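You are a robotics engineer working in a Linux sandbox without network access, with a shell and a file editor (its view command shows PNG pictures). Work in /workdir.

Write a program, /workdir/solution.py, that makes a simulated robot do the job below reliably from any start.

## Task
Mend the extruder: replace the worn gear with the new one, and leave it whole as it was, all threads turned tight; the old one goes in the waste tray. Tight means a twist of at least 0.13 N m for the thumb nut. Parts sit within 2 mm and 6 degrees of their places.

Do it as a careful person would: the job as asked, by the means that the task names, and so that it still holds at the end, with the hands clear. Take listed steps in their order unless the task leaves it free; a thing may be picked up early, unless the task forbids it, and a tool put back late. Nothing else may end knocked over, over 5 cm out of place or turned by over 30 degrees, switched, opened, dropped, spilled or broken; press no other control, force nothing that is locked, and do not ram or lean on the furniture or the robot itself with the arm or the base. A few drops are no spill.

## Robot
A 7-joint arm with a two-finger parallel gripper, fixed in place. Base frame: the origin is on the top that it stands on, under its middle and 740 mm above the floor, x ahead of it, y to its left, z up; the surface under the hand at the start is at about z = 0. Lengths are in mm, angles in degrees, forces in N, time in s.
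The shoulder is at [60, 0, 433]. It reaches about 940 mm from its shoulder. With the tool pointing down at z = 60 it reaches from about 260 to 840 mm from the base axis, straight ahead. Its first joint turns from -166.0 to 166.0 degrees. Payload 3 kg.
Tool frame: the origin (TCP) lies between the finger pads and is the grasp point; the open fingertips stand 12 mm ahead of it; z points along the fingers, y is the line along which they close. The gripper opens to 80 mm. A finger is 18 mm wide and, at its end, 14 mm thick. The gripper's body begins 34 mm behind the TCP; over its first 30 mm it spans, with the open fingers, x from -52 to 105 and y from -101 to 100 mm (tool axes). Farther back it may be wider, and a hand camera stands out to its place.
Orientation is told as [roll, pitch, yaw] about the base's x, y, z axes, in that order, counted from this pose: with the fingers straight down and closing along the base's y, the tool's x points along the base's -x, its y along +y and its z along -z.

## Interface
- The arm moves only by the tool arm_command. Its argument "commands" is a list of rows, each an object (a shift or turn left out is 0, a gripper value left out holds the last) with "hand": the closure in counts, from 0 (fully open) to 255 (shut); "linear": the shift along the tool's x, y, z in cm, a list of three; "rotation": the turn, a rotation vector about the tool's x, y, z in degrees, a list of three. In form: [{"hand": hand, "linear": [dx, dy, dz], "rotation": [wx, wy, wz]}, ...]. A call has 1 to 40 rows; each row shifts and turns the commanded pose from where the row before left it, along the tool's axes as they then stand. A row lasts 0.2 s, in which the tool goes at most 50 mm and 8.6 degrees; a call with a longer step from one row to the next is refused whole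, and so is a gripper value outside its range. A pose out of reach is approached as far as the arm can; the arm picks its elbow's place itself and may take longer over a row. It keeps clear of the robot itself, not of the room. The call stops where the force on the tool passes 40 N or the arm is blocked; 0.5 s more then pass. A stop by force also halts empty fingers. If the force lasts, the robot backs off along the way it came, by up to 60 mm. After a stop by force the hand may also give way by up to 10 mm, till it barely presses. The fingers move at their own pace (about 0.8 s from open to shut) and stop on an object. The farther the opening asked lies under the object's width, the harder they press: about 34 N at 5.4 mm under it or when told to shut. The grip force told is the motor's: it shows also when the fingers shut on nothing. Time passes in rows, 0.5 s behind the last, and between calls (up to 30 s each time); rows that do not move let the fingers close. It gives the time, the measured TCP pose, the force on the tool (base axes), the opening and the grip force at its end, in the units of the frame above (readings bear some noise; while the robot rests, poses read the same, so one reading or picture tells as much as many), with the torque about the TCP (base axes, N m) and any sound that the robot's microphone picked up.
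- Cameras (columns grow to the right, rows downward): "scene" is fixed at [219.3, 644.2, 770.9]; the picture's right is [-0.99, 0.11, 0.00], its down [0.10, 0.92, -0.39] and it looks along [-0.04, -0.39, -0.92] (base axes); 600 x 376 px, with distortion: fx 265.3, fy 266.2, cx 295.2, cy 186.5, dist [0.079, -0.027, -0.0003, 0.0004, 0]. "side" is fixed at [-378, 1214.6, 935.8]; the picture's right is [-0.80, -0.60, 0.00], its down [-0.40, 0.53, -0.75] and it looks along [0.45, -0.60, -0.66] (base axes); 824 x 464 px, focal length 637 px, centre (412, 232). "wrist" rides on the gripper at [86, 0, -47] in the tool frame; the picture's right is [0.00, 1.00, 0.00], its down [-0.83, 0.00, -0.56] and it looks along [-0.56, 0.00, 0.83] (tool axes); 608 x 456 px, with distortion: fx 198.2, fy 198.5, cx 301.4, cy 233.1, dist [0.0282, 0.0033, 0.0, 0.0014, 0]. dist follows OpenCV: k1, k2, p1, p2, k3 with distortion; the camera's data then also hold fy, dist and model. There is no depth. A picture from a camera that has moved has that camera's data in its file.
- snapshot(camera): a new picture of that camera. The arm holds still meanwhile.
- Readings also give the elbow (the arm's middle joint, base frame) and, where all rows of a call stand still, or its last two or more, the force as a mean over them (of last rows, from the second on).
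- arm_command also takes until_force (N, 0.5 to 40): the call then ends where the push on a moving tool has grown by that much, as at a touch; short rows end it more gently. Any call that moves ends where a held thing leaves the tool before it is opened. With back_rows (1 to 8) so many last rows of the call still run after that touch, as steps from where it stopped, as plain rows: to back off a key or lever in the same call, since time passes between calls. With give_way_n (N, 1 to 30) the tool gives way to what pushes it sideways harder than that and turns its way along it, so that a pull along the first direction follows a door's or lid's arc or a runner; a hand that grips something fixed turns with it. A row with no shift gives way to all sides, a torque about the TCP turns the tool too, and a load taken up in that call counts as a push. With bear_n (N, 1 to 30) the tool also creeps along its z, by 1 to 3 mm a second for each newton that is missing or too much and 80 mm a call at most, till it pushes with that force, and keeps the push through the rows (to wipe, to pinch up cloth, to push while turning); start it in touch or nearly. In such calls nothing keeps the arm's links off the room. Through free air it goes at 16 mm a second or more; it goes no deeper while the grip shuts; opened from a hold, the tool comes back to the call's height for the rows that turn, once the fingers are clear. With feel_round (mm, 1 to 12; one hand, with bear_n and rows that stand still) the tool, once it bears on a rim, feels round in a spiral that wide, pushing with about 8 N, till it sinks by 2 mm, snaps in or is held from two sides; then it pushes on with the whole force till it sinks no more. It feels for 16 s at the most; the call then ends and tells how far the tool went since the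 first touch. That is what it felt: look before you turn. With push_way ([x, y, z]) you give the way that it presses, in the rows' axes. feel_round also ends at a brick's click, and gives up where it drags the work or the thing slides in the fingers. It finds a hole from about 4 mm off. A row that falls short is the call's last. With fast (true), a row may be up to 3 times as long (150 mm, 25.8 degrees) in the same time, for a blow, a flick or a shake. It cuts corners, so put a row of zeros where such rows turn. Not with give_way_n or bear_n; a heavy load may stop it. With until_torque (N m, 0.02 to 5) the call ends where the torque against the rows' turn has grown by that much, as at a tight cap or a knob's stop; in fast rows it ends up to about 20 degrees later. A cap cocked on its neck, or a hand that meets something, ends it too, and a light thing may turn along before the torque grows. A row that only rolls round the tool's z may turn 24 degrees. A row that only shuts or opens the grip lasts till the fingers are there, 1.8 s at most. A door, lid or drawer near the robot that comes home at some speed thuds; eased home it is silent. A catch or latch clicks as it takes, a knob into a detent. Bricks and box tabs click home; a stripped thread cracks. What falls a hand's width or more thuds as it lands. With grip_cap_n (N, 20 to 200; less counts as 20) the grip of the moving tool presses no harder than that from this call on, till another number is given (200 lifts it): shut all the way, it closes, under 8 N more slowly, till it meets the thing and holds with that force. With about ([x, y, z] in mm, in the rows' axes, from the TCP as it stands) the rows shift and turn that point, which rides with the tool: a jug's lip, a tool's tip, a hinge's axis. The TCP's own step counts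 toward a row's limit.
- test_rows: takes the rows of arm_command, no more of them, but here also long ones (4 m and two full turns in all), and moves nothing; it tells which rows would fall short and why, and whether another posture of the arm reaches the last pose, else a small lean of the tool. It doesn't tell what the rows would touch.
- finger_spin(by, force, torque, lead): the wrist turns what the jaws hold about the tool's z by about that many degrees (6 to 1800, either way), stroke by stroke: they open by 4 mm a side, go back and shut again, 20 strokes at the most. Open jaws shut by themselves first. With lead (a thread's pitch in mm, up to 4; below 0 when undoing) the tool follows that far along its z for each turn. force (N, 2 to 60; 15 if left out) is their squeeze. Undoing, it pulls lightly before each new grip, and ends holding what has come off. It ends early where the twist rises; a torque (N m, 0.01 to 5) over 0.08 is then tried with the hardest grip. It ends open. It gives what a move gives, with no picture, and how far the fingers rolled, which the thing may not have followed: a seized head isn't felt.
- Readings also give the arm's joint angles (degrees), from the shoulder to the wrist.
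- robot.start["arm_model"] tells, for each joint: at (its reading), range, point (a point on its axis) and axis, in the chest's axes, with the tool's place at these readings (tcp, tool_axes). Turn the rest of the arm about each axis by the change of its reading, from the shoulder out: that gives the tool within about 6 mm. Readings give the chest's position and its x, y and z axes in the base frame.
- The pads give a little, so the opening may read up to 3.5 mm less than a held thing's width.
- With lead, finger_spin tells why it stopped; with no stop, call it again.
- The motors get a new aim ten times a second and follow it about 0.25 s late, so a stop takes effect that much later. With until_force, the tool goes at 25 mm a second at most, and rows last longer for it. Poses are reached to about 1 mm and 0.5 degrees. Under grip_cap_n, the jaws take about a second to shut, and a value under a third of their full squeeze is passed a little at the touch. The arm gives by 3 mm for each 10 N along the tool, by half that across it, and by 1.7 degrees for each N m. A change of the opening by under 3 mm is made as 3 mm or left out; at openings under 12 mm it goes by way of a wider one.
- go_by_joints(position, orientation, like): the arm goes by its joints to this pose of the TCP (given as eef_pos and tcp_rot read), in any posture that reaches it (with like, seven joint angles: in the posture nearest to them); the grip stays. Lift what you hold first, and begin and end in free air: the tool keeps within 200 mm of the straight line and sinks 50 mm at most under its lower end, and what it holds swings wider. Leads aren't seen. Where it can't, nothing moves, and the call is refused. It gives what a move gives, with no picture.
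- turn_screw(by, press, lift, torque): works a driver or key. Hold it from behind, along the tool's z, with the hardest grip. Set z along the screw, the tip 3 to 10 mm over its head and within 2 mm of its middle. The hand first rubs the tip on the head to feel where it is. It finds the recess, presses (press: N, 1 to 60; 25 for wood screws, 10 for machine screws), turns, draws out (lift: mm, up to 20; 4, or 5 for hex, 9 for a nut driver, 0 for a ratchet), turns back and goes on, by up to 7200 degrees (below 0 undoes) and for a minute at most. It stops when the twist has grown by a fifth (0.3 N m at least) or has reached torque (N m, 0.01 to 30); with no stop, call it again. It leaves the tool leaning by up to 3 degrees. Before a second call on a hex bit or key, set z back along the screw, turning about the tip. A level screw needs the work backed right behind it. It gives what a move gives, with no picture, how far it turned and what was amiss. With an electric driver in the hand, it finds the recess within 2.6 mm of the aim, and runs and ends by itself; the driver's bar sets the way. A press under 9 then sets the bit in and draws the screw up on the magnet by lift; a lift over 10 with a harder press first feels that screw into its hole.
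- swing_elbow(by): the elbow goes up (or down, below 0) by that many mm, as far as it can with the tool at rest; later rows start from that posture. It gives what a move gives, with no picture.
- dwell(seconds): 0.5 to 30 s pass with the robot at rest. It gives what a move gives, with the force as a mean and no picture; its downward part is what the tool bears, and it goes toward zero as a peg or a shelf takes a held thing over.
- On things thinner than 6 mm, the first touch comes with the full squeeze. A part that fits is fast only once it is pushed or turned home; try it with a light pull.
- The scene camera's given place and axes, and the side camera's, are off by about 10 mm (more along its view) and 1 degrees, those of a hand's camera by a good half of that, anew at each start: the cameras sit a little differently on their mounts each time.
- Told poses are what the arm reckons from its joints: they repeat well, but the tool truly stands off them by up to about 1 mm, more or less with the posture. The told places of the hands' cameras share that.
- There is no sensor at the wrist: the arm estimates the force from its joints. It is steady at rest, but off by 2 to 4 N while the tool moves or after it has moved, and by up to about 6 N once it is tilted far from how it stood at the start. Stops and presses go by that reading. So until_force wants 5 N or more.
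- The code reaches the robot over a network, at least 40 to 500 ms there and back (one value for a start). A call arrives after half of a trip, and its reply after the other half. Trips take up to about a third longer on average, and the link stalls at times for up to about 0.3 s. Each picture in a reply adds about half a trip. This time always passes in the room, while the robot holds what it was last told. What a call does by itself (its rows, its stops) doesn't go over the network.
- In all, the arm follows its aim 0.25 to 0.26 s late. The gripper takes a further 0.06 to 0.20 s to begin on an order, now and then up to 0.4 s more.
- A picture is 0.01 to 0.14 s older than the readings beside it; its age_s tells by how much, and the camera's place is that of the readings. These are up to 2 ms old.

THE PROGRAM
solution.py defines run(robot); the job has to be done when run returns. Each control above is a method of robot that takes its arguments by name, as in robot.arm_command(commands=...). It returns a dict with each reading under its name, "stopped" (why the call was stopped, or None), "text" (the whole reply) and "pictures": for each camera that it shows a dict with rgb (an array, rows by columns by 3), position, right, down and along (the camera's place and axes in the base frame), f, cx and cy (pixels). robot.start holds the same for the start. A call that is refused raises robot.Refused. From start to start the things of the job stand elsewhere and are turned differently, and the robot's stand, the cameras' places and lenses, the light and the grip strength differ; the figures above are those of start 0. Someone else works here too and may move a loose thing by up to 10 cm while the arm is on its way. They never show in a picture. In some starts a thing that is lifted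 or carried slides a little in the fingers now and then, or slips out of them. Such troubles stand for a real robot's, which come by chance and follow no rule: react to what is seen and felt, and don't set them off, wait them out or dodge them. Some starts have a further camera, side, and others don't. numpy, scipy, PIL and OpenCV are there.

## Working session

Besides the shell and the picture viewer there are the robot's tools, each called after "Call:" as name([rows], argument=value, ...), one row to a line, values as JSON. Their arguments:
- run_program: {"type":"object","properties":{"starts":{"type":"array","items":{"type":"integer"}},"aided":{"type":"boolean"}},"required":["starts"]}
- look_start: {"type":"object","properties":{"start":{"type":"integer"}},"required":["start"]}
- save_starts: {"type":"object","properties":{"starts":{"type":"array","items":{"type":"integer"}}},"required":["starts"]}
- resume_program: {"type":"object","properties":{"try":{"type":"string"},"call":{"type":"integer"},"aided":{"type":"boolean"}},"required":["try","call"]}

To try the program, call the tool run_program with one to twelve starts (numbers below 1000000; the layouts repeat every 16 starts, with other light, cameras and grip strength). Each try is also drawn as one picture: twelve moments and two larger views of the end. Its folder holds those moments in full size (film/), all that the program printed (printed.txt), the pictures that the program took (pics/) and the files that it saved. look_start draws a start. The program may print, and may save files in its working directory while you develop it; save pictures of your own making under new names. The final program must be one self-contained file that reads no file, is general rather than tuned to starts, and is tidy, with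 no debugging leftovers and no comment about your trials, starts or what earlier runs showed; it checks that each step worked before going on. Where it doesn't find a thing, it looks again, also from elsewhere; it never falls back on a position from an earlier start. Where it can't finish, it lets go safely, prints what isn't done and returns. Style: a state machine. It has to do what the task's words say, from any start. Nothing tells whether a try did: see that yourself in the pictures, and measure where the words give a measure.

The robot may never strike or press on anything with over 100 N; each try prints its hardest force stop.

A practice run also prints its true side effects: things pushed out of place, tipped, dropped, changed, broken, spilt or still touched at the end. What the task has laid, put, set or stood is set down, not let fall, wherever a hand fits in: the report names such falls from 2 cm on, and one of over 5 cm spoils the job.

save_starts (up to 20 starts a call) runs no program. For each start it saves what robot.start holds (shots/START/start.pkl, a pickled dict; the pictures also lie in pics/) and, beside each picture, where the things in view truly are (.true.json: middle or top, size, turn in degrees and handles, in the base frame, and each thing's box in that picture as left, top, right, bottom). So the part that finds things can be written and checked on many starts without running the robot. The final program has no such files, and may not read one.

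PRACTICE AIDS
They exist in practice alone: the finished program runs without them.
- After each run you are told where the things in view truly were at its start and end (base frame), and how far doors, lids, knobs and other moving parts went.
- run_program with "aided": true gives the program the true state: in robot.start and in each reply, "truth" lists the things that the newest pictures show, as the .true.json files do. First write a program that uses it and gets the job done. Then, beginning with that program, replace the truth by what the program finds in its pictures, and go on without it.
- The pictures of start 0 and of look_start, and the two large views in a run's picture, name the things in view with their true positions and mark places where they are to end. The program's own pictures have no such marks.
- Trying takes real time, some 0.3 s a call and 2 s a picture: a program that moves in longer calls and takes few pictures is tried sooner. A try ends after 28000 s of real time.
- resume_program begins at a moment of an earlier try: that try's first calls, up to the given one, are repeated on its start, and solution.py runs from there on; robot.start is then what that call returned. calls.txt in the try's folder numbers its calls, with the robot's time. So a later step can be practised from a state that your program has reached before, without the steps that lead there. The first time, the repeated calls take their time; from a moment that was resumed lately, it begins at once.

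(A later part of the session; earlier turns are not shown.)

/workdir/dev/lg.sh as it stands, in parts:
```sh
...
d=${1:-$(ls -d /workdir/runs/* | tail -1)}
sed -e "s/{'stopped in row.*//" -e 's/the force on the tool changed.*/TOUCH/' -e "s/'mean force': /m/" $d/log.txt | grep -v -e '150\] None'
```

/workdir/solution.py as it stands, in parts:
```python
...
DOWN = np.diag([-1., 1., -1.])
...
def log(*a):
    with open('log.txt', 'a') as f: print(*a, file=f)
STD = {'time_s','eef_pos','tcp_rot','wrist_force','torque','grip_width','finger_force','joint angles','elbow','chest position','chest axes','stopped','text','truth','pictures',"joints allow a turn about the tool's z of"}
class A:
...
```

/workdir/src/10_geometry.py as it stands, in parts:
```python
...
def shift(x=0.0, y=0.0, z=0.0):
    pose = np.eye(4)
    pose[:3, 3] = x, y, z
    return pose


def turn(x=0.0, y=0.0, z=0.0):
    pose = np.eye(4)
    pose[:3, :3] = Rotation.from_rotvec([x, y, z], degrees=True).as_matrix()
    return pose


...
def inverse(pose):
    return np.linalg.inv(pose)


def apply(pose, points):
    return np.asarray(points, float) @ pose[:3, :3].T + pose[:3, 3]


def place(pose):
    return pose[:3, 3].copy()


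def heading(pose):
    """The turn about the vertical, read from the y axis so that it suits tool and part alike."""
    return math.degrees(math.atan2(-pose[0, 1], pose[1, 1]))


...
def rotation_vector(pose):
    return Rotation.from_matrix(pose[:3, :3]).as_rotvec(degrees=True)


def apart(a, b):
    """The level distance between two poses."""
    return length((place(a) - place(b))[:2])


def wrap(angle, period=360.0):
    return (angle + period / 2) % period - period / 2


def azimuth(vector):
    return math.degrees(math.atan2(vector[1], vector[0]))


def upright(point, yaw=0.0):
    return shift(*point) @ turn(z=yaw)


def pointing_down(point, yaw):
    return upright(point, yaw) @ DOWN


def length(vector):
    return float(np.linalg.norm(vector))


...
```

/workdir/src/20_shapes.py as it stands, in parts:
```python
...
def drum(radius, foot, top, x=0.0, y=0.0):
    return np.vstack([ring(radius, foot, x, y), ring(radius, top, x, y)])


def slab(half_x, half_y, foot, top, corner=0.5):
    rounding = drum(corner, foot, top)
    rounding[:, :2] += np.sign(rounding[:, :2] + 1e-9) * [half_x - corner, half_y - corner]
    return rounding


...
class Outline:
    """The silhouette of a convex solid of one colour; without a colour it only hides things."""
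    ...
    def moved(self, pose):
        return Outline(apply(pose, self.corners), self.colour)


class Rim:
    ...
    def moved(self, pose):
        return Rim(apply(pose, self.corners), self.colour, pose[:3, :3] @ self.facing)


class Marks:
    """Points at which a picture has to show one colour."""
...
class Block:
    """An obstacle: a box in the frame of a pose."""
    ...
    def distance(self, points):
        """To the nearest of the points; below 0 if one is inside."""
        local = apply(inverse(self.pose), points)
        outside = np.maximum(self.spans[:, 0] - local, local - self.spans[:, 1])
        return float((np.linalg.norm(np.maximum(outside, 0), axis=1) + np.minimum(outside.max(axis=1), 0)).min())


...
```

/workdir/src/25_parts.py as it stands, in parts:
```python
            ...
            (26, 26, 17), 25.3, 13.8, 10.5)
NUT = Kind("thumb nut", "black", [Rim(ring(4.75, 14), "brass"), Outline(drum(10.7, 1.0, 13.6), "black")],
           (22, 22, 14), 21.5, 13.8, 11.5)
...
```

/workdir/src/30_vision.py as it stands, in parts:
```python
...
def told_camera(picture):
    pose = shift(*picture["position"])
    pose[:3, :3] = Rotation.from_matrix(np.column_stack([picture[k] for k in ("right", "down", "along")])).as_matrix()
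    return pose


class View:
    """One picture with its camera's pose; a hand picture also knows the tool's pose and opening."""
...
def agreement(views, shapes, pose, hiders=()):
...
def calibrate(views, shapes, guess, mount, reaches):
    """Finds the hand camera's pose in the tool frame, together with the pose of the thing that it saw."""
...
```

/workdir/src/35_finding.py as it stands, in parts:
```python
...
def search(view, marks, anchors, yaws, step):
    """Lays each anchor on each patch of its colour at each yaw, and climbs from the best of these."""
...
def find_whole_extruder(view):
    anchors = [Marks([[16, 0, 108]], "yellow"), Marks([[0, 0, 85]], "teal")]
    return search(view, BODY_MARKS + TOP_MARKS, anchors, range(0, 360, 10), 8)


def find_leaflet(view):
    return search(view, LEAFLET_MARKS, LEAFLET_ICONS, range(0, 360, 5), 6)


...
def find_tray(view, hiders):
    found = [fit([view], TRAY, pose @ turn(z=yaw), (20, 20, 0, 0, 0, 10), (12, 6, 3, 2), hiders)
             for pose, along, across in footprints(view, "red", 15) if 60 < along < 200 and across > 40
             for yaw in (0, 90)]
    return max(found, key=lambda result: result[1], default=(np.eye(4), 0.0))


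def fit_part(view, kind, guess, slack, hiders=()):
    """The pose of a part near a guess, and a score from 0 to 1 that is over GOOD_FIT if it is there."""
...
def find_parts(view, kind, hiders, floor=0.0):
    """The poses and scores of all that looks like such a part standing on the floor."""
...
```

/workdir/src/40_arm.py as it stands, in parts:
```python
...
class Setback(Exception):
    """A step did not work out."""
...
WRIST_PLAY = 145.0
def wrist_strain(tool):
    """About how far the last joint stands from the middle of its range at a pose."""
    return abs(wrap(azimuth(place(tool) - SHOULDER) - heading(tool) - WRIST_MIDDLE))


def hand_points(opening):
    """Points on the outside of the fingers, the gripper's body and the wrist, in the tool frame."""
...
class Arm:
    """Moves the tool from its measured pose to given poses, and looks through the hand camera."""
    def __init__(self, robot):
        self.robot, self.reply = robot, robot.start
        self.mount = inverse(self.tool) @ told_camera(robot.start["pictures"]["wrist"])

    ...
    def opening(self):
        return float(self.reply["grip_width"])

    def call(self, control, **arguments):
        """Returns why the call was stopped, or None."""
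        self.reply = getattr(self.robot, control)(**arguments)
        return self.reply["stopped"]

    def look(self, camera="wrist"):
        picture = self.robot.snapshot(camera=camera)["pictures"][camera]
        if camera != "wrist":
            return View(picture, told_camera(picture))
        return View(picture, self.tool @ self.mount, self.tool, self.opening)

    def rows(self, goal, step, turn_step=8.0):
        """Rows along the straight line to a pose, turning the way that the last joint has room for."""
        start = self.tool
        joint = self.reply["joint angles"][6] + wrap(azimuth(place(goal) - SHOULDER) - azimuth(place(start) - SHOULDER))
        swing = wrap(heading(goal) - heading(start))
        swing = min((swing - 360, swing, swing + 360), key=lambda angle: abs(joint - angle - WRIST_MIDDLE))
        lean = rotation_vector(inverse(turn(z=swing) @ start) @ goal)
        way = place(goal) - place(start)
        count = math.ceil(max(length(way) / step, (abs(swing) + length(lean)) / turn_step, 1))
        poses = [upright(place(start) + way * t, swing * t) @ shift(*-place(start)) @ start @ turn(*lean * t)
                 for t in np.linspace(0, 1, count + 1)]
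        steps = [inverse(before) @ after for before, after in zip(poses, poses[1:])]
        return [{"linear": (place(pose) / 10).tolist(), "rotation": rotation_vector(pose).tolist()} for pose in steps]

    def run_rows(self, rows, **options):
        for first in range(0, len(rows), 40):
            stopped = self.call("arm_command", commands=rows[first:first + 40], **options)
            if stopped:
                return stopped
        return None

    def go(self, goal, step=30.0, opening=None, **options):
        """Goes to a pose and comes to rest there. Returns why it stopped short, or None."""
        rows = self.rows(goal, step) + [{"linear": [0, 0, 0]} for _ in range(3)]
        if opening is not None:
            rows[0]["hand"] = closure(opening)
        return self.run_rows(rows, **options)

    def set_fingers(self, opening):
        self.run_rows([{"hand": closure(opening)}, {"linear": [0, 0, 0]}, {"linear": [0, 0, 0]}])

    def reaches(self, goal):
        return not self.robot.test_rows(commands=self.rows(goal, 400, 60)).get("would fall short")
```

```bash
cd /workdir; cat > src/50_room.py <<'E'
# ---------------------------------------------------------------- what is known of the workplace

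class Where(Enum):
    SEAT = auto()       # at its place in the extruder
    THREAD = auto()     # a nut that is on its stud, but loose
    HAND = auto()
    TABLE = auto()
    TRAY = auto()


class Part:
    def __init__(self, kind, seat, where):
        self.kind, self.seat, self.where = kind, seat, where
        self.pose = np.eye(4)      # in the base frame, when it was last known off the extruder
        self.grip = np.eye(4)      # in the tool frame, while it is held
        self.rise = 0.0            # of a loose nut over its seat

    @property
    def mounted(self):
        return self.where in (Where.SEAT, Where.THREAD)

    def solid(self):
        """Its rough silhouette, in its own frame."""
        if self.kind.toothed:
            return [Outline(drum(25.5, 0, 11.5)), Outline(drum(13, 11, 22))]
        return [Outline(self.kind.shapes[-1].corners)]

    def block(self):
        x, y, z = self.kind.size
        return Block((-x / 2, x / 2), (-y / 2, y / 2), (0, z), self.pose)


class Room:
    def __init__(self):
        self.extruder = self.leaflet = self.tray = None
        self.knob = Part(KNOB, KNOB_SEAT, Where.SEAT)
        self.nuts = [Part(NUT, seat, Where.SEAT) for seat in NUT_SEATS]
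        self.cover = Part(COVER, COVER_SEAT, Where.SEAT)
        self.worn = Part(WORN_GEAR, GEAR_SEAT, Where.SEAT)
        self.new = Part(NEW_GEAR, GEAR_SEAT, Where.TABLE)
        self.parts = [self.knob, *self.nuts, self.cover, self.worn, self.new]

    @property
    def held(self):
        return next((part for part in self.parts if part.where is Where.HAND), None)

    def seat_of(self, part):
        return self.extruder @ part.seat

    def extruder_shapes(self):
        """The extruder as it is now, in its own frame, from the top down."""
        shapes = []
        for part in (self.knob, *self.nuts, self.cover):
            if part.where is Where.SEAT:
                shapes += moved(part.kind.shapes[-1:], part.seat)
            elif part.where is Where.THREAD:
                shapes += moved([Outline(drum(12, 0, 22))], part.seat)
        return shapes + ([] if self.cover.mounted else POSTS) + BODY

    def held_shapes(self, view):
        return moved(self.held.solid(), view.tool @ self.held.grip) if self.held and view.tool is not None else []

    def hiders(self, view):
        """What stands between the camera and things on the table, or is printed to look like them."""
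        shapes = self.held_shapes(view) + moved(self.extruder_shapes()[:-1], self.extruder)
        return shapes + ([] if self.leaflet is None else moved(LEAFLET, self.leaflet))

    def blocks(self, without=None):
        blocks = [ROBOT_STAND] + [part.block() for part in self.parts if part.where is Where.TABLE and part is not without]
        for pose, own in ((self.extruder, BODY_BLOCKS), (self.leaflet, LEAFLET_BLOCKS), (self.tray, TRAY_BLOCKS)):
            blocks += [] if pose is None else moved(own, pose)
        return blocks

    def clearance(self, points, without=None):
        return min(block.distance(points) for block in self.blocks(without))


E
cat > src/60_job.py <<'E'
# ---------------------------------------------------------------- moving about and looking

TRAVEL_Z = 150.0
OVERVIEW_Z = 330.0
TOUCH = 7.0       # N, the push that counts as a touch
FINGER_ROOM = 22.0      # how much wider than a part the fingers open round it


class Worker:
    """The skills that the steps of the job are made of."""

    def __init__(self, robot):
        self.arm, self.room = Arm(robot), Room()

    @property
    def work_yaw(self):
        """The fingers close across the cover, and the camera looks along it from the knob's end."""
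        return heading(self.room.extruder) + 180

    def move(self, goal, **options):
        stopped = self.arm.go(goal, **options)
        self.confirm_hold()
        if stopped:
            raise Setback(f"the arm was stopped: {stopped}")

    def feel(self, goal, step, force=TOUCH):
        """Moves gently; returns whether something was met on the way."""
        stopped = self.arm.go(goal, step=step, until_force=force)
        self.confirm_hold()
        return bool(stopped)

    def confirm_hold(self):
        part = self.room.held
        if part and self.arm.opening < 0.5 * part.kind.width:
            part.where, part.pose = Where.TABLE, upright((*place(self.arm.tool)[:2], 0), heading(self.arm.tool @ part.grip))
            raise Setback(f"the {part.kind.name} slipped out of the fingers")

    def rise(self, height):
        if place(self.arm.tool)[2] < height - 3:
            self.move(shift(z=height - place(self.arm.tool)[2]) @ self.arm.tool)

    def travel(self, goal, opening=None):
        """Up, across at a height that clears everything, and down to a pose in free air."""
        start = self.arm.tool
        swing = wrap(heading(goal) - heading(start))
        if apart(start, goal) > 12 or abs(swing) > 10:
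            hand = hand_points(80)
            lowest = max(TRAVEL_Z, min(place(start)[2], place(goal)[2]))
            for height in np.append(np.arange(lowest, OVERVIEW_Z, 30), OVERVIEW_Z):
                path = [pointing_down((*(place(start) + (place(goal) - place(start)) * t)[:2], height),
                                      heading(start) + swing * t) for t in np.linspace(0, 1, 13)]
                if self.room.clearance(np.vstack([apply(pose, hand) for pose in path])) > 12:
                    break
            self.rise(height)
            self.move(shift(z=max(height - place(goal)[2], 0)) @ goal, opening=opening)
        if length(place(self.arm.tool) - place(goal)) > 3 or opening is not None:
            self.move(goal, opening=opening, until_force=15 if place(goal)[2] < TRAVEL_Z - 5 else None)

    # ---- the extruder

    def track_extruder(self, view):
        """Updates the extruder's pose from a picture; returns whether it was found."""
        room = self.room
        shapes, hiders = room.extruder_shapes(), room.held_shapes(view)
        pose, score = fit([view], shapes, shift(z=-room.extruder[2, 3]) @ room.extruder, (4, 4, 0.5, 0, 0, 2), hiders=hiders)
        if score < GOOD_FIT:
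            yaws = heading(room.extruder) + np.arange(-60, 61, 10)
            guess, _ = search(view, BODY_MARKS, [Marks(box((-50, 0, 50), (0,), (70,)), "teal")], yaws, 12)
            pose, score = fit([view], shapes, guess, (15, 15, 0.5, 0, 0, 6), (16, 8, 4, 2), hiders)
        note("track", pose, score)
        if score >= GOOD_FIT:
            room.extruder = pose
        return score >= GOOD_FIT

    def overview(self, offset=(0, 0)):
        """Goes up in front of the extruder, from where the whole workplace is seen."""
        self.travel(self.room.extruder @ pointing_down((offset[0], offset[1] - 40, OVERVIEW_Z), 90))
        return self.arm.look()

    def hover_over_extruder(self, goal, opening=None):
        """Brings the tool to a pose given in the extruder's frame, and returns the picture taken there."""
        for _ in range(4):
            expected = self.room.extruder
            self.travel(expected @ goal, opening)
            view = self.arm.look()
            if self.track_extruder(view):
                if apart(expected @ goal, self.room.extruder @ goal) < 6:
                    return view
            elif not self.track_extruder(self.overview()):
                break
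        raise Setback("the extruder was not found")

    # ---- things on the table

    def note_surroundings(self, view):
        room = self.room
        pose, score = find_leaflet(view)
        if score > 0.7:
            room.leaflet = pose
        self.track_tray(view)

    def track_tray(self, view):
        pose, score = find_tray(view, self.room.hiders(view))
        note("tray", pose, score)
        if score >= GOOD_FIT:
            self.room.tray = pose
        return score >= GOOD_FIT

    def spot(self, part, view):
        """Updates a loose part's pose from a picture; returns whether it was found."""
        room = self.room
        twins = [other.pose for other in room.parts
                 if other.kind is part.kind and other is not part and other.where is Where.TABLE]
        found = [(pose, score) for pose, score in find_parts(view, part.kind, room.hiders(view))
                 if score >= GOOD_FIT and all(apart(pose, twin) > 12 for twin in twins)]
        if not found:
            note("spot " + part.kind.name, part.pose, 0)
            return False
        pose, score = max(found, key=lambda result: result[1] - apart(result[0], part.pose) / 500)
        if not part.kind.toothed:
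            turned = wrap(heading(pose) - heading(part.pose), 180) if part.kind is COVER else 0
            pose = upright(place(pose), heading(part.pose) + turned)
        part.pose = pose
        note("spot " + part.kind.name, pose, score)
        return True

    def look_for(self, seen, name):
        """Looks at the workplace from one high place after another till seen(view) holds."""
        for offset in ((0, 0), (0, -160), (170, -100), (-170, -100), (170, 40), (-150, 40)):
            view = self.overview(offset)
            self.track_extruder(view)
            self.note_surroundings(view)
            if seen(view):
                return
        raise Setback(f"the {name} was not found")

    def grasp_pose(self, part):
        """The tool's pose for taking a part off the table, with room for the hand."""
        hand = hand_points(part.kind.width + FINGER_ROOM)
        point = place(part.pose) + [0, 0, part.kind.grip_height]
        if part.kind is COVER:
            yaws = heading(part.pose) + np.array([180, 0])
        else:
            usual = heading(part.pose) + 180 if part.kind is KNOB else self.work_yaw
            yaws = usual + np.array(sorted(range(-180, 180, 15), key=abs))
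        poses = [pose for pose in (pointing_down(point, yaw) for yaw in yaws) if wrist_strain(pose) < WRIST_PLAY]
        gaps = [min(self.room.clearance(apply(pose, hand), without=part), 15) for pose in poses]
        if not gaps or max(gaps) < 0:
            raise Setback(f"there is no room for the hand at the {part.kind.name}")
        return poses[int(np.argmax(gaps))]

    def parking_places(self, part):
        """Poses for a part on the free table in front of the extruder, the nearest first."""
        room = self.room
        hand = hand_points(part.kind.width + FINGER_ROOM)
        footprint = slab(part.kind.size[0] / 2, part.kind.size[1] / 2, 0, 0)[::9]
        footprint = np.vstack([footprint * t for t in np.linspace(0, 1, 5)]) + [0, 0, 5]
        spots = sorted(itertools.product(range(-220, 221, 20), (-195, -230)), key=lambda s: abs(s[0]) - 5 * s[1])
        for x, y in spots:
            pose = room.extruder @ shift(x, y, -room.extruder[2, 3]) @ turn(z=heading(self.arm.tool @ part.grip) - heading(room.extruder))
            tool = pose @ inverse(part.grip)
            if room.clearance(apply(pose, footprint)) > 45 and room.clearance(apply(tool, hand)) > 15:
                yield pose

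    # ---- holding

    def close_on(self, part, pose):
        """Shuts the fingers on a part that stands at a pose, and notes how it lies between them."""
        self.arm.set_fingers(0)
        if abs(self.arm.opening - part.kind.width) > 3.5:
            self.arm.set_fingers(part.kind.width + FINGER_ROOM)
            raise Setback(f"the fingers did not close on the {part.kind.name}")
        grip = inverse(self.arm.tool) @ pose
        part.grip = shift(y=-grip[1, 3]) @ grip
        note("grip " + part.kind.name, part.grip, 1)

    def check_grip(self, view):
        part = self.room.held
        pose, score = fit_part(view, part.kind, view.tool @ part.grip, (3, 3, 3, 5, 5, 3 if part.kind.period else 0))
        note("held " + part.kind.name, inverse(view.tool) @ pose, score)

    def let_go(self, part, where, room=FINGER_ROOM):
        part.pose, part.where = self.arm.tool @ part.grip, where
        self.arm.set_fingers(part.kind.width + room)

    def descend(self, goal, from_height):
        """Comes down to from_height over a pose in two legs, the second taking out the first one's error."""
        for height in (from_height + 5, from_height):
            if self.feel(shift(z=height) @ goal, step=5, force=10):
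                raise Setback("the hand met something on its way down")

    def set_down(self, goal):
        """Lowers the held part, which is to stand when the tool is at goal, till it touches."""
        self.feel(shift(z=6) @ goal, step=5) or self.feel(shift(z=-8) @ goal, step=1)
        if abs(place(self.arm.tool)[2] - place(goal)[2]) > 6:
            raise Setback("the part did not come to stand where it should")


E
cat > src/70_steps.py <<'E'
# ---------------------------------------------------------------- the state machine

class State(Enum):
    SURVEY = auto()
    CHOOSE = auto()
    TAKE_HOLD = auto()
    UNSCREW = auto()
    LIFT_OFF = auto()
    PARK = auto()
    DISCARD = auto()
    PICK_UP = auto()
    FIT = auto()
    SCREW_ON = auto()
    TIGHTEN = auto()
    INSPECT = auto()
    RECOVER = auto()
    GIVE_UP = auto()
    END = auto()


MOST_SETBACKS = 6
TIGHT = 0.13      # N m


class Job(Worker):
    """Each state is a method of its name that does one step on self.part and returns the next state."""

    def __init__(self, robot):
        super().__init__(robot)
        self.part = None
        self.surveyed = False
        self.setbacks = []

    def run(self):
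        state = State.SURVEY
        while state is not State.END:
            note(f"== {state.name} {self.part.kind.name if self.part else ''}")
            try:
                state = getattr(self, state.name.lower())()
            except (Setback, self.arm.robot.Refused) as setback:
                print(f"{state.name}: {setback}")
                note(f"!! {setback}")
                self.setbacks.append(str(setback))
                state = (State.END if state is State.GIVE_UP else
                         State.GIVE_UP if len(self.setbacks) > MOST_SETBACKS else State.RECOVER)

    # ---- getting to know the workplace

    def first_sight(self):
        """The extruder's rough pose, from the pictures at the start or else from a look round."""
        arm = self.arm
        views = [View(picture, told_camera(picture), arm.tool if name == "wrist" else None)
                 for name, picture in arm.robot.start["pictures"].items()]
        self.rise(OVERVIEW_Z)
        for bearing in (60, 20, 100, -20, -60, None):
            pose, score = max((find_whole_extruder(view) for view in views), key=lambda result: result[1])
            if score > 0.65:
                return pose
            if bearing is not None:
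                self.move(shift(*SHOULDER) @ turn(z=bearing) @ pointing_down((400, 0, OVERVIEW_Z), 0))
                views = [arm.look(), arm.look("scene")]
        raise Setback("the extruder was not found")

    def survey(self):
        arm, room = self.arm, self.room
        room.extruder = self.first_sight()
        overview = self.overview()
        room.extruder, score = find_whole_extruder(overview)
        if score < 0.55:
            raise Setback("the extruder was not seen from above")
        shapes, views = room.extruder_shapes(), [overview]
        mount, room.extruder = calibrate(views, shapes, room.extruder, arm.mount, (14, 7, 3))
        self.note_surroundings(overview)
        for x, z, yaw in ((0, 210, 90), (0, 150, 90), (0, 150, 270), (60, 150, 180), (0, 150, 180)):
            self.travel(room.extruder @ pointing_down((x, 0, z), yaw))
            views.append(arm.look())
            views[-1].pose = views[-1].tool @ mount
            mount, room.extruder = calibrate(views, shapes, room.extruder, mount, (14, 7, 3))
        mount, room.extruder = calibrate(views[1:], shapes, room.extruder, mount, (5, 3, 2))
        note("calibrated", room.extruder, [round(agreement([view], shapes, room.extruder), 2) for view in views])
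        if min(agreement([view], shapes, room.extruder) for view in views[1:]) < GOOD_FIT:
            raise Setback("the pictures of the extruder do not agree")
        arm.mount, overview.pose = mount, overview.tool @ mount
        self.note_surroundings(overview)
        if not self.spot(room.new, overview):
            self.look_for(lambda view: self.spot(room.new, view), room.new.kind.name)
        self.surveyed = True
        return State.CHOOSE

    def choose(self):
        """Picks the next step: apart from the knob down, then together again in the leaflet's order."""
        room = self.room
        if room.worn.where is not Where.TRAY:
            self.part = next((part for part in room.parts if part.mounted), room.worn)
            if self.part.mounted:
                return State.TAKE_HOLD
            if self.part.where is Where.HAND:
                return State.DISCARD
            return State.PARK if room.held else State.PICK_UP
        self.part = next((part for part in (room.new, room.cover, *room.nuts, room.knob)
                          if part.where is not Where.SEAT), None)
        if self.part is None:
            return State.INSPECT
        return {Where.TABLE: State.PICK_UP, Where.HAND: State.FIT, Where.THREAD: State.SCREW_ON}[self.part.where]

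    # ---- taking apart

    def grip_pose(self, part):
        """The tool's pose, in the extruder's frame, for gripping a mounted part."""
        return pointing_down(place(part.seat) + [0, 0, part.rise + part.kind.grip_height], 180)

    def reach_for_mounted(self, part):
        grip = self.grip_pose(part)
        self.hover_over_extruder(shift(z=TRAVEL_Z - place(grip)[2]) @ grip, part.kind.width + FINGER_ROOM)
        self.descend(self.room.extruder @ grip, 0)

    def take_hold(self):
        part = self.part
        self.reach_for_mounted(part)
        if part.kind is NUT:
            return State.UNSCREW
        self.close_on(part, self.room.seat_of(part))
        return State.LIFT_OFF

    def centre_on_nut(self, nut):
        """With the fingers open round a nut: sees how high it stands, and sets the tool on its axis."""
        view = self.arm.look()
        if not self.track_extruder(view):
            raise Setback("the extruder was not found")
        seat = self.room.seat_of(nut)
        pose, score = fit([view], NUT.shapes, seat @ shift(z=nut.rise), (0.3, 0.3, 3, 0, 0, 0))
        note("nut on thread", pose, score)
        if score >= GOOD_FIT:
            nut.rise = max(place(pose)[2] - place(seat)[2], 0)
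        self.move(pointing_down(place(seat) + [0, 0, nut.rise + NUT.grip_height], heading(self.arm.tool)), until_force=15)

    def spin(self, nut, degrees, **options):
        nut.where = Where.THREAD
        stopped = self.arm.call("finger_spin", by=degrees, lead=math.copysign(1, degrees), force=30, **options)
        nut.rise = max(nut.rise - self.arm.reply.get("fingers rolled", 0) / 360, 0)
        return stopped

    def unscrew(self):
        nut = self.part
        for _ in range(8):
            self.spin(nut, -900)
            if self.arm.opening < NUT.width + 3.5:
                nut.grip = inverse(self.arm.tool) @ shift(z=-NUT.grip_height) @ upright(place(self.arm.tool))
                return State.LIFT_OFF
            self.centre_on_nut(nut)
        raise Setback("the thumb nut does not come off")

    def lift_off(self):
        part, start = self.part, self.arm.tool
        if self.arm.go(shift(z=part.kind.entry + 6 - part.rise) @ start, step=3, until_force=25 if part.kind is KNOB else 12):
            if self.arm.opening > 0.5 * part.kind.width:
                self.arm.go(start, step=3, until_force=TOUCH)
                self.arm.set_fingers(part.kind.width + FINGER_ROOM)
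                raise Setback(f"the {part.kind.name} is stuck")
        part.where, part.rise = Where.HAND, 0.0
        self.confirm_hold()
        self.rise(TRAVEL_Z)
        self.check_grip(self.arm.look())
        return State.DISCARD if part is self.room.worn else State.PARK

    def park(self):
        part = self.room.held
        if part.kind is NUT:
            part.grip = part.grip @ turn(z=heading(self.room.extruder) - self.work_yaw + heading(self.arm.tool) - heading(self.arm.tool @ part.grip))
        for pose in self.parking_places(part):
            pose = upright(place(pose), heading(self.room.extruder) + heading(part.seat))
            tool = pose @ inverse(part.grip)
            self.travel(shift(z=60) @ tool)
            self.check_grip(self.arm.look())
            self.set_down(tool)
            self.let_go(part, Where.TABLE)
            self.rise(80)
            return State.CHOOSE
        raise Setback(f"there is no free place for the {part.kind.name}")

    def tray_pose(self, part):
        """The tool's pose for setting the worn gear in the tray, leaning outward if it is far away."""
        tray = self.room.tray
        hand = hand_points(part.kind.width + 10)
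        outward = azimuth(place(tray) - SHOULDER)
        inward = apply(turn(z=outward - heading(tray)), (-30, 0, 0))
        for lean, pull in ((0, 0), (0, 0.6), (10, 1), (16, 1), (22, 1), (30, 1)):
            foot = apply(tray, (*np.clip(inward[:2] * pull, (-22, -12), (22, 12)), TRAY_FLOOR))
            leaning = turn(z=outward) @ turn(y=-lean) @ turn(z=-outward)
            for yaw in self.work_yaw + np.array(sorted(range(-180, 180, 15), key=abs)):
                tool = shift(*foot) @ shift(z=25 * math.sin(math.radians(lean))) @ leaning @ turn(z=yaw) @ DOWN
                tool = tool @ shift(*-place(part.grip))
                body = apply(tool, hand[hand[:, 2] < -30])
                if (wrist_strain(tool) < WRIST_PLAY and min(self.room.clearance(body), body[:, 2].min()) > 12
                        and self.room.clearance(apply(tool, hand)) > 2):
                    if self.arm.reaches(shift(*apply(turn(z=outward), (10, 0, -5))) @ tool):
                        return tool
                    break
        raise Setback("the waste tray is out of reach")

    def discard(self):
        part, room = self.part, self.room
        if room.tray is None:
            self.look_for(self.track_tray, "waste tray")
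        for _ in range(4):
            expected, tool = room.tray, self.tray_pose(part)
            self.travel(shift(z=70) @ tool)
            view = self.arm.look()
            self.check_grip(view)
            if not self.track_tray(view):
                self.look_for(self.track_tray, "waste tray")
            elif apart(expected, room.tray) < 10:
                self.set_down(self.tray_pose(part))
                self.let_go(part, Where.TRAY, room=10)
                self.rise(100)
                self.check_tray(self.arm.look())
                return State.CHOOSE
        raise Setback("the waste tray does not stay in its place")

    def check_tray(self, view):
        pass

    # ---- putting together

    def pick_up(self):
        part = self.part
        for _ in range(6):
            expected, tool = part.pose, self.grasp_pose(part)
            self.travel(shift(z=45) @ tool, part.kind.width + FINGER_ROOM)
            if not self.spot(part, self.arm.look()):
                self.look_for(lambda view: self.spot(part, view), part.kind.name)
            elif apart(expected, part.pose) < 8 and abs(wrap(heading(self.grasp_pose(part)) - heading(tool))) < 10:
                self.descend(self.grasp_pose(part), 0)
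                self.close_on(part, part.pose)
                part.where = Where.HAND
                self.check_grip(self.arm.look())
                return State.CHOOSE
        raise Setback(f"the {part.kind.name} does not stay in its place")

    def seated_tool(self, part):
        """The tool's pose, in the extruder's frame, at which the held part sits in its place."""
        period = part.kind.period or 15
        poses = [part.seat @ turn(z=spin) @ inverse(part.grip) for spin in np.arange(0, 360, period)]
        if part.kind is KNOB and wrist_strain(self.room.extruder @ poses[0]) < WRIST_PLAY:
            return poses[0]
        return min(poses, key=lambda pose: abs(wrap(heading(pose) - 180)))

    def fit(self):
        part, kind = self.part, self.part.kind
        seated = self.seated_tool(part)
        view = self.hover_over_extruder(shift(y=-50 if kind is COVER else 0, z=TRAVEL_Z - place(seated)[2]) @ seated)
        self.check_grip(view)
        goal = self.room.extruder @ self.seated_tool(part)
        if kind is COVER:
            self.move(shift(z=TRAVEL_Z - place(goal)[2]) @ goal)
        self.descend(goal, kind.entry + 3)
        self.check_grip(self.arm.look())
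        self.feel(shift(z=-3) @ goal, step=1.5)
        if kind is KNOB:
            self.feel(shift(z=-9) @ goal, step=1, force=24)
        part.rise = place(self.arm.tool)[2] - place(goal)[2]
        note(f"rise {part.rise:.1f}")
        if part.rise > (8.5 if kind is NUT else 1.5):
            part.rise = 0.0
            self.rise(TRAVEL_Z)
            raise Setback(f"the {kind.name} did not go on")
        if kind is NUT:
            part.where = Where.THREAD
            return State.SCREW_ON
        part.rise = 0.0
        self.let_go(part, Where.SEAT)
        self.rise(TRAVEL_Z)
        return State.CHOOSE

    def screw_on(self):
        nut = self.part
        if apart(self.arm.tool, self.room.seat_of(nut)) > 4 or place(self.arm.tool)[2] > 125:
            self.reach_for_mounted(nut)
        for _ in range(8):
            stopped = self.spin(nut, 900, torque=0.2)
            self.centre_on_nut(nut)
            if stopped and nut.rise < 1.2:
                return State.TIGHTEN
        raise Setback("the thumb nut does not go down its thread")

    def tighten(self):
        """Turns on with the hardest grip, and reads the twist against that of the empty hand."""
        arm, nut = self.arm, self.part
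        self.move(pointing_down(place(arm.tool), self.work_yaw + 40), until_force=15)
        self.centre_on_nut(nut)
        roll = [{"rotation": [0, 0, 2]} for _ in range(3)]
        idle, twists = [], []
        for readings, opening in ((idle, None), (twists, 0)):
            if opening is not None:
                arm.set_fingers(opening)
            for _ in range(3 if opening is None else 8):
                arm.run_rows(roll)
                readings.append(arm.reply["torque"][2])
        note(f"twist {np.mean(idle):.3f} {np.mean(twists):.3f} {twists}")
        nut.rise = 0.0
        arm.set_fingers(NUT.width + 14)
        nut.where = Where.SEAT
        self.rise(TRAVEL_Z)
        return State.CHOOSE

    def inspect(self):
        view = self.hover_over_extruder(pointing_down((0, 0, TRAVEL_Z), 90), opening=80)
        self.rise(250)
        print("The extruder is mended.")
        return State.END

    # ---- when something goes wrong

    def recover(self):
        if not self.room.held:
            self.arm.set_fingers(max(self.arm.opening, 45))
        self.rise(TRAVEL_Z)
        if self.room.held and self.room.held is not self.room.worn and self.room.worn.where is not Where.TRAY:
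            return State.PARK
        return State.CHOOSE if self.surveyed else State.SURVEY

    def give_up(self):
        print("Not done")
        return State.END


def run(robot):
    Job(robot).run()
E
cat > dev/wrap.py <<'E'


# ======================= development wrapper =======================
import pickle, traceback, time
np.set_printoptions(precision=2, suppress=True, linewidth=250)
_STD = {'time_s','eef_pos','tcp_rot','wrist_force','torque','grip_width','finger_force','joint angles','elbow','chest position','chest axes','stopped','text','truth','pictures',"joints allow a turn about the tool's z of",'mean force'}
_log = open('log.txt', 'w', buffering=1)
_G = {}
def note(tag, pose=None, score=None):
    if pose is None: print(tag, file=_log); return
    sc = round(score, 2) if isinstance(score, float) else score
    if tag.startswith(('held', 'grip')):
        r = rotation_vector(DOWN @ pose @ turn(z=-heading(DOWN @ pose)))
        print('   ', tag, place(pose), 'lean', r[:2], 'yaw %.1f' % heading(DOWN @ pose), sc, file=_log)
    else: print('   ', tag, place(pose), '%.1f' % heading(pose), sc, file=_log)
class _Spy:
    def __init__(s, robot):
        s._r = robot; s.start = robot.start; s.Refused = robot.Refused; s.n = 0; s.seen = {}; s.last = robot.start
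        s.shots = open('shots.bin', 'wb'); s._truth(robot.start)
    def _truth(s, r):
        out = []; cnt = {}
        for o in r.get('truth') or []:
            if 'centre' not in o: continue
            k = o['name']; v = (*[int(c) for c in o['centre']], int(o['yaw']), int(o.get('tilt', 0)))
            cnt.setdefault(k, []).append(v)
        for k, vs in cnt.items():
            new = [v for v in vs if v not in s.seen.get(k, [])]
            if new: out.append(f"{k.split()[-1] if k.split()[-1] != 'gear' else k.split()[0]}{new}")
            s.seen[k] = (vs + [v for v in s.seen.get(k, []) if v not in vs])[:2 if k == 'thumb nut' else 1]
        return ' '.join(out).replace(', ', ',')
    def __getattr__(s, name):
        def call(**kw):
            r = getattr(s._r, name)(**kw); s.n += 1
            if name == 'snapshot':
                pic = dict(r['pictures'][kw['camera']]); pic['rgb'] = cv2.imencode('.png', pic['rgb'])[1]
                job = _G['job']; room = job.room
                st = dict(extruder=room.extruder, leaflet=room.leaflet, tray=room.tray, parts=[(p.where.name, p.pose, p.grip, p.rise) for p in room.parts])
                pickle.dump(dict(n=s.n, cam=kw['camera'], pic=pic, tool=job.arm.tool, w=job.arm.opening, mount=job.arm.mount, truth=r.get('truth'), room=st), s.shots); s.shots.flush()
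                print(f'#{s.n} look', s._truth(r), file=_log)
            elif name == 'test_rows':
                print(f'#{s.n} test', {k: v for k, v in r.items() if k not in _STD}, file=_log)
            else:
                a = {k: v for k, v in kw.items() if k != 'commands' and v is not None}
                extra = {k: v for k, v in r.items() if k not in _STD and not k.startswith('stop')}
                print(f'#{s.n}', name[:3], len(kw.get('commands', [])), *a.values(), f"t{r['time_s']:.0f}", 'p', *r['eef_pos'], 'r', *r['tcp_rot'], 'F', *r['wrist_force'], 'Tz', r['torque'][2], 'w', r['grip_width'], r['finger_force'], ('STOP ' + r['stopped'][:60]) if r['stopped'] else '', extra or '', s._truth(r), file=_log)
            return r
        return call
def run(robot):
    job = _G['job'] = Job(_Spy(robot))
    try: job.run()
    except Exception:
        traceback.print_exc(file=_log); print(traceback.format_exc()[-600:])
E
cat > dev/build.sh <<'E'
#!/bin/bash
cd /workdir; cat src/[0-9]*.py dev/wrap.py > solution.py; python3 -c "import ast;ast.parse(open('solution.py').read())"
E
python3 - <<'E'
p='/workdir/src/40_arm.py'; s=open(p).read()
s=s.replace('''        self.reply = getattr(self.robot, control)(**arguments)''','''        self.reply = getattr(self.robot, control)(**{key: value for key, value in arguments.items() if value is not None})''')
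open(p,'w').write(s)
E
bash dev/build.sh
```

```text
(no output)
```

Call:
run_program(starts=[0], aided=true)

```text
start 0: the program ran to its end; ended at 1110 s after 251 calls; force stops 0; side effects: none; picture: runs/012_start0/film.png
truly, at the start (base frame, mm): new gear middle [220.0, 251.0, 11.0], turned 8.0 degrees; gear cover middle [234.0, 525.0, 91.0], turned -90.0 degrees; thumb nut middle [234.0, 591.0, 102.0], turned -90.0 degrees; thumb nut middle [234.0, 459.0, 102.0], turned -90.0 degrees; feed knob middle [234.0, 509.0, 105.0], turned -90.0 degrees; worn gear middle [234.0, 543.0, 75.0], turned -82.0 degrees; scrap top [264.0, 775.0, 4.0], turned -90.0 degrees; geared extruder middle [229.0, 525.0, 53.0], turned -90.0 degrees
truly, at the end (base frame, mm): new gear middle [232.0, 543.0, 75.0], turned -81.0 degrees; gear cover middle [233.0, 525.0, 91.0], turned -89.0 degrees; thumb nut middle [232.0, 591.0, 102.0], turned 47.0 degrees; thumb nut middle [233.0, 459.0, 102.0], turned 49.0 degrees; feed knob middle [233.0, 509.0, 105.0], turned -89.0 degrees; worn gear middle [254.0, 752.0, 15.0], turned -81.0 degrees; scrap top [264.0, 775.0, 4.0], turned -90.0 degrees; geared extruder middle [228.0, 525.0, 53.0], turned -89.0 degrees; leaflet middle [463.0, 469.0, 133.0], turned -88.0 degrees; waste tray middle [264.0, 775.0, 13.0], turned -90.0 degrees
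The extruder is mended.
```

```bash
cd /workdir
grep -v -e '^#[0-9]* arm' runs/012_start0/log.txt | cut -c1-230 | grep -v '^#[0-9]* look *$' | head -150
```

```text
== SURVEY 
    tray [266.94 779.57   0.  ] 89.3 0.88
    calibrated [233.42 525.18   0.  ] -89.9 [0.83, 0.86, 0.87, 0.72, 0.86, 0.89]
    tray [263.03 774.94   0.  ] 89.8 0.88
    spot new gear [220.82 251.2    0.  ] 98.1 0.85
== CHOOSE 
== TAKE_HOLD feed knob
    track [233.39 525.18   0.04] -89.8 0.85
    grip feed knob [ 0.47  0.   13.76] lean [-0.1 -0.2] yaw 179.8 1
== LIFT_OFF feed knob
    held feed knob [ 0.16  0.28 14.28] lean [ 0.68 -2.14] yaw 179.8 0.83
== PARK feed knob
    held feed knob [ 0.4  -0.02 14.33] lean [ 0.07 -0.44] yaw 179.8 0.85
== CHOOSE feed knob
== TAKE_HOLD thumb nut
    track [233.25 525.35   0.02] -89.8 0.84
== UNSCREW thumb nut
#35 fin 0 -900 -1.0 30 t132 p 233.3 459.1 113.1 r -0.8 -0.1 -90.3 F -0.7 -0.8 1.9 Tz 0.04 w 34.2 0.2  {'fingers rolled': -900.0, 'strokes': 6} nut[(234,459,105,89,0)] worn[(234,543,75,-83,0)]
    track [233.09 524.97   0.09] -89.9 0.86
    nut on thread [233.24 458.97  98.13] -89.9 0.66
#38 fin 0 -900 -1.0 30 t205 p 233.0 458.9 114.6 r 0.5 0.3 -90.1 F 1.6 0.5 0.3 Tz -0.01 w 34.2 0.0  {'fingers rolled': -900.0, 'strokes': 6} nut[(233,459,107,-92,0)]
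    track [233.01 525.09   0.13] -90.0 0.84
    nut on thread [233.1  459.14 100.63] -90.0 0.65
#41 fin 0 -900 -1.0 30 t238 p 233.4 458.4 120.6 r -0.2 0.1 -60.2 F 0.8 -0.5 0.3 Tz -0.03 w 21.2 28.4 STOP it has come off its thread and is still held {'fingers rolled': -390.0, 'strokes': 3} nut[(234,459,114,-62,0)]
== LIFT_OFF thumb nut
    held thumb nut [-3.22  0.14 15.78] lean [-0.3  -1.59] yaw 60.2 0.86
== PARK thumb nut
    held thumb nut [-3.36  0.2  15.88] lean [-0.11 -1.44] yaw 180.0 0.88
== CHOOSE thumb nut
== TAKE_HOLD thumb nut
    track [233.36 525.06  -0.06] -90.0 0.88
== UNSCREW thumb nut
#58 fin 0 -900 -1.0 30 t339 p 232.6 591.0 112.2 r 0.9 0.1 -90.1 F 0.3 -0.8 0.7 Tz 0.05 w 34.2 0.1  {'fingers rolled': -900.0, 'strokes': 6} cover[(233,525,91,-90,0)] nut[(233,591,105,87,0)] worn[(233,543,75,-82,0)] extruder[(228,5
    track [232.85 524.57  -0.18] -89.8 0.72
    nut on thread [232.81 590.56  97.95] -89.8 0.58
#61 fin 0 -900 -1.0 30 t412 p 232.4 590.9 114.9 r 0.7 0.2 -90.5 F 0.1 0.5 0.3 Tz 0.02 w 34.1 0.0  {'fingers rolled': -900.0, 'strokes': 6} nut[(233,591,107,-95,0)]
    track [232.72 524.81  -0.21] -89.8 0.75
    nut on thread [232.55 590.82 100.41] -89.8 0.53
#64 fin 0 -900 -1.0 30 t444 p 232.5 591.3 119.9 r 0.2 0.0 -60.3 F 0.0 -0.2 0.1 Tz -0.03 w 21.1 29.7 STOP it has come off its thread and is still held {'fingers rolled': -390.0, 'strokes': 3} nut[(233,591,113,-66,0)]
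== LIFT_OFF thumb nut
    held thumb nut [-3.77  0.1  15.61] lean [-0.51 -1.12] yaw 60.3 0.88
== PARK thumb nut
    held thumb nut [-3.95  0.06 15.71] lean [-1.2  -1.54] yaw 180.0 0.88
== CHOOSE thumb nut
== TAKE_HOLD gear cover
    track [232.41 524.84   0.04] -89.6 0.81
    grip gear cover [-0.43  0.   14.37] lean [ 0.2 -0. ] yaw 180.0 1
== LIFT_OFF gear cover
    held gear cover [-1.93  0.12 14.64] lean [0.56 0.01] yaw -180.0 0.84
== PARK gear cover
    held gear cover [-2.    0.14 14.7 ] lean [ 0.58 -0.02] yaw -180.0 0.87
== CHOOSE gear cover
== TAKE_HOLD worn gear
    track [232.74 525.31  -0.04] -89.6 0.78
    grip worn gear [-0.5   0.   24.43] lean [-0.1 -0.2] yaw -172.7 1
== LIFT_OFF worn gear
    held worn gear [-0.3  -0.15 25.26] lean [4.68 9.7 ] yaw -174.8 0.25
== DISCARD worn gear
#102 test {'would fall short': 'row 1 (row 1: the arm is stretched; short by 32.0 mm and 0.0 degrees; no clear posture reaches the last pose from here)'}
#103 test {'would fall short': 'row 1 (row 1: the arm is stretched; short by 14.0 mm and 0.0 degrees; no clear posture reaches the last pose from here)'}
#104 test {'every row is in reach': ''}
    held worn gear [-22.66   1.96  37.33] lean [-2.1  -0.79] yaw -167.9 0.0
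    tray [263.12 774.68   0.  ] 90.1 0.97
#108 test {'would fall short': 'row 1 (row 1: the arm is stretched; short by 32.0 mm and 4.0 degrees; no clear posture reaches the last pose from here)'}
#109 test {'would fall short': 'row 1 (row 1: the arm is stretched; short by 17.0 mm and 2.0 degrees; no clear posture reaches the last pose from here)'}
#110 test {'every row is in reach': ''}
== CHOOSE worn gear
== PICK_UP new gear
    spot new gear [220.56 251.24   0.  ] -7.4 0.81
    grip new gear [ 0.05  0.   25.  ] lean [-0.1  0.2] yaw 172.5 1
    held new gear [ 0.71  0.33 25.21] lean [0.72 4.88] yaw 173.6 0.79
== CHOOSE new gear
== FIT new gear
    track [232.5  525.27   0.37] -89.7 0.76
    held new gear [-0.19 -0.13 25.1 ] lean [-0.7   3.17] yaw 172.2 0.92
    held new gear [ 0.19 -0.03 24.97] lean [0.63 3.5 ] yaw 172.6 0.9
rise -0.7
== CHOOSE new gear
== PICK_UP gear cover
    spot gear cover [ 34.46 744.04   0.  ] -89.7 1.0
    grip gear cover [-0.11  0.   14.1 ] lean [-0.1  0.1] yaw 179.8 1
    held gear cover [-0.92  0.03 14.43] lean [-0.03  0.15] yaw -179.9 0.87
== CHOOSE gear cover
== FIT gear cover
    track [232.27 524.87  -0.01] -89.7 0.64
    held gear cover [-0.09  0.03 14.51] lean [-0.45 -0.05] yaw -179.9 0.84
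    held gear cover [ 0.13  0.02 14.44] lean [ 0.12 -0.05] yaw -179.9 0.81
rise 0.0
== CHOOSE gear cover
== PICK_UP thumb nut
    spot thumb nut [ 37.33 605.8    0.  ] -90.1 0.94
    grip thumb nut [-0.45  0.   14.2 ] lean [-0.   0.2] yaw 179.9 1
    held thumb nut [ 1.83 -0.04 13.4 ] lean [-0.54 -4.36] yaw 179.9 0.67
== CHOOSE thumb nut
== FIT thumb nut
    track [232.51 525.14   0.01] -89.5 0.76
    held thumb nut [-2.99  0.23 15.71] lean [-0.59 -0.45] yaw 179.9 0.86
    held thumb nut [-3.05  0.15 15.72] lean [-0.46 -1.61] yaw 179.9 0.67
rise 6.0
== SCREW_ON thumb nut
#164 fin 0 900 1.0 30 0.2 t718 p 233.2 458.0 113.4 r 0.0 -0.6 89.2 F -1.0 0.3 0.6 Tz -0.07 w 33.1 0.1  {'fingers rolled': 900.0, 'strokes': 7} nut[(234,458,106,-94,0)] extruder[(228,524,53,-90,0)]
    track [232.62 524.77  -0.18] -89.4 0.65
    nut on thread [233.12 458.78  98.75] -89.4 0.69
#167 fin 0 900 1.0 30 0.2 t780 p 233.5 458.5 109.0 r -0.6 0.2 88.5 F -0.7 0.6 -0.1 Tz -0.04 w 34.3 0.1  {'fingers rolled': 900.0, 'strokes': 7} nut[(234,458,103,84,0)]
    track [232.88 524.73  -0.19] -89.3 0.65
    nut on thread [233.44 458.78  96.29] -89.3 0.61
#170 fin 0 900 1.0 30 0.2 t820 p 233.5 458.4 109.5 r 0.4 -0.2 108.5 F -0.4 -0.5 -0.2 Tz -0.08 w 33.8 0.1 STOP the twist at the wrist rose to the torque asked for {'fingers rolled': 383.0, 'strokes': 5} cover[(233,524,91,-89,0)] nu
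    track [232.94 524.58   0.06] -89.5 0.63
    nut on thread [233.43 458.53  95.48] -89.5 0.6
== TIGHTEN thumb nut
    track [233.31 524.27   0.37] -89.5 0.6
    nut on thread [233.72 458.09  95.57] -89.5 0.65
twist 0.010 0.206 [0.22, 0.25, 0.31, 0.33, 0.12, 0.13, 0.16, 0.13]
== CHOOSE thumb nut
== PICK_UP thumb nut
    spot thumb nut [ 37.81 444.55   0.  ] -89.7 0.98
    grip thumb nut [ 0.04  0.   13.9 ] lean [-0.2  0. ] yaw 179.7 1
    held thumb nut [ 2.6  -0.06 12.96] lean [-0.69 -4.32] yaw 179.7 0.66
== CHOOSE thumb nut
== FIT thumb nut
    track [233.16 524.34  -0.29] -89.4 0.86
    held thumb nut [-2.9   0.1  15.64] lean [-0.86 -1.01] yaw 179.7 0.9
    held thumb nut [-2.9   0.16 15.66] lean [-0.35 -1.18] yaw 179.7 0.84
rise 6.0
== SCREW_ON thumb nut
#204 fin 0 900 1.0 30 0.2 t936 p 231.9 590.0 112.7 r -0.5 0.0 90.2 F 0.3 -1.5 1.6 Tz 0.11 w 33.1 0.0  {'fingers rolled': 900.0, 'strokes': 7} cover[(233,525,91,-89,0)] nut[(232,590,106,-95,0)]
    track [232.6  524.58  -0.41] -89.3 0.79
    nut on thread [231.81 590.52  98.59] -89.3 0.63
#207 fin 0 900 1.0 30 0.2 t999 p 232.5 590.6 109.6 r -0.1 0.8 89.3 F -0.9 -0.2 0.3 Tz -0.09 w 34.1 0.0  {'fingers rolled': 900.0, 'strokes': 7} new[(232,543,75,-81,0)] nut[(232,590,103,81,0)] extruder[(228,524,53,-89,0)]
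    track [232.53 524.68  -0.28] -89.2 0.78
    nut on thread [231.66 590.67  96.25] -89.2 0.57
#210 fin 0 900 1.0 30 0.2 t1037 p 231.7 590.5 109.5 r -0.3 -0.1 133.8 F -0.8 0.9 1.7 Tz 0.03 w 33.8 0.0 STOP the twist at the wrist rose to the torque asked for {'fingers rolled': 359.0, 'strokes': 5} nut[(232,591,102,59,0),(233,4
    track [232.56 524.59  -0.01] -89.1 0.68
    nut on thread [231.65 590.59  95.56] -89.1 0.62
== TIGHTEN thumb nut
    track [232.57 524.48   0.02] -89.2 0.66
    nut on thread [231.69 590.48  95.6 ] -89.2 0.66
twist 0.137 0.263 [-0.01, 0.17, 0.27, 0.57, 0.43, 0.26, 0.23, 0.18]
== CHOOSE thumb nut
== PICK_UP feed knob
    spot feed knob [ 37.93 524.45   0.  ] -89.8 1.0
    grip feed knob [-0.45  0.   13.4 ] lean [ 0.1 -0. ] yaw 179.9 1
    held feed knob [-0.76 -0.11 14.1 ] lean [ 0.24 -1.9 ] yaw 179.9 0.74
== CHOOSE feed knob
== FIT feed knob
    track [232.25 524.79   0.17] -89.0 0.77
    held feed knob [-0.74  0.06 14.06] lean [-0.02 -2.24] yaw 179.9 0.97
    held feed knob [-0.57  0.11 13.85] lean [ 0.57 -2.67] yaw 179.9 0.97
rise -0.2
== CHOOSE feed knob
```

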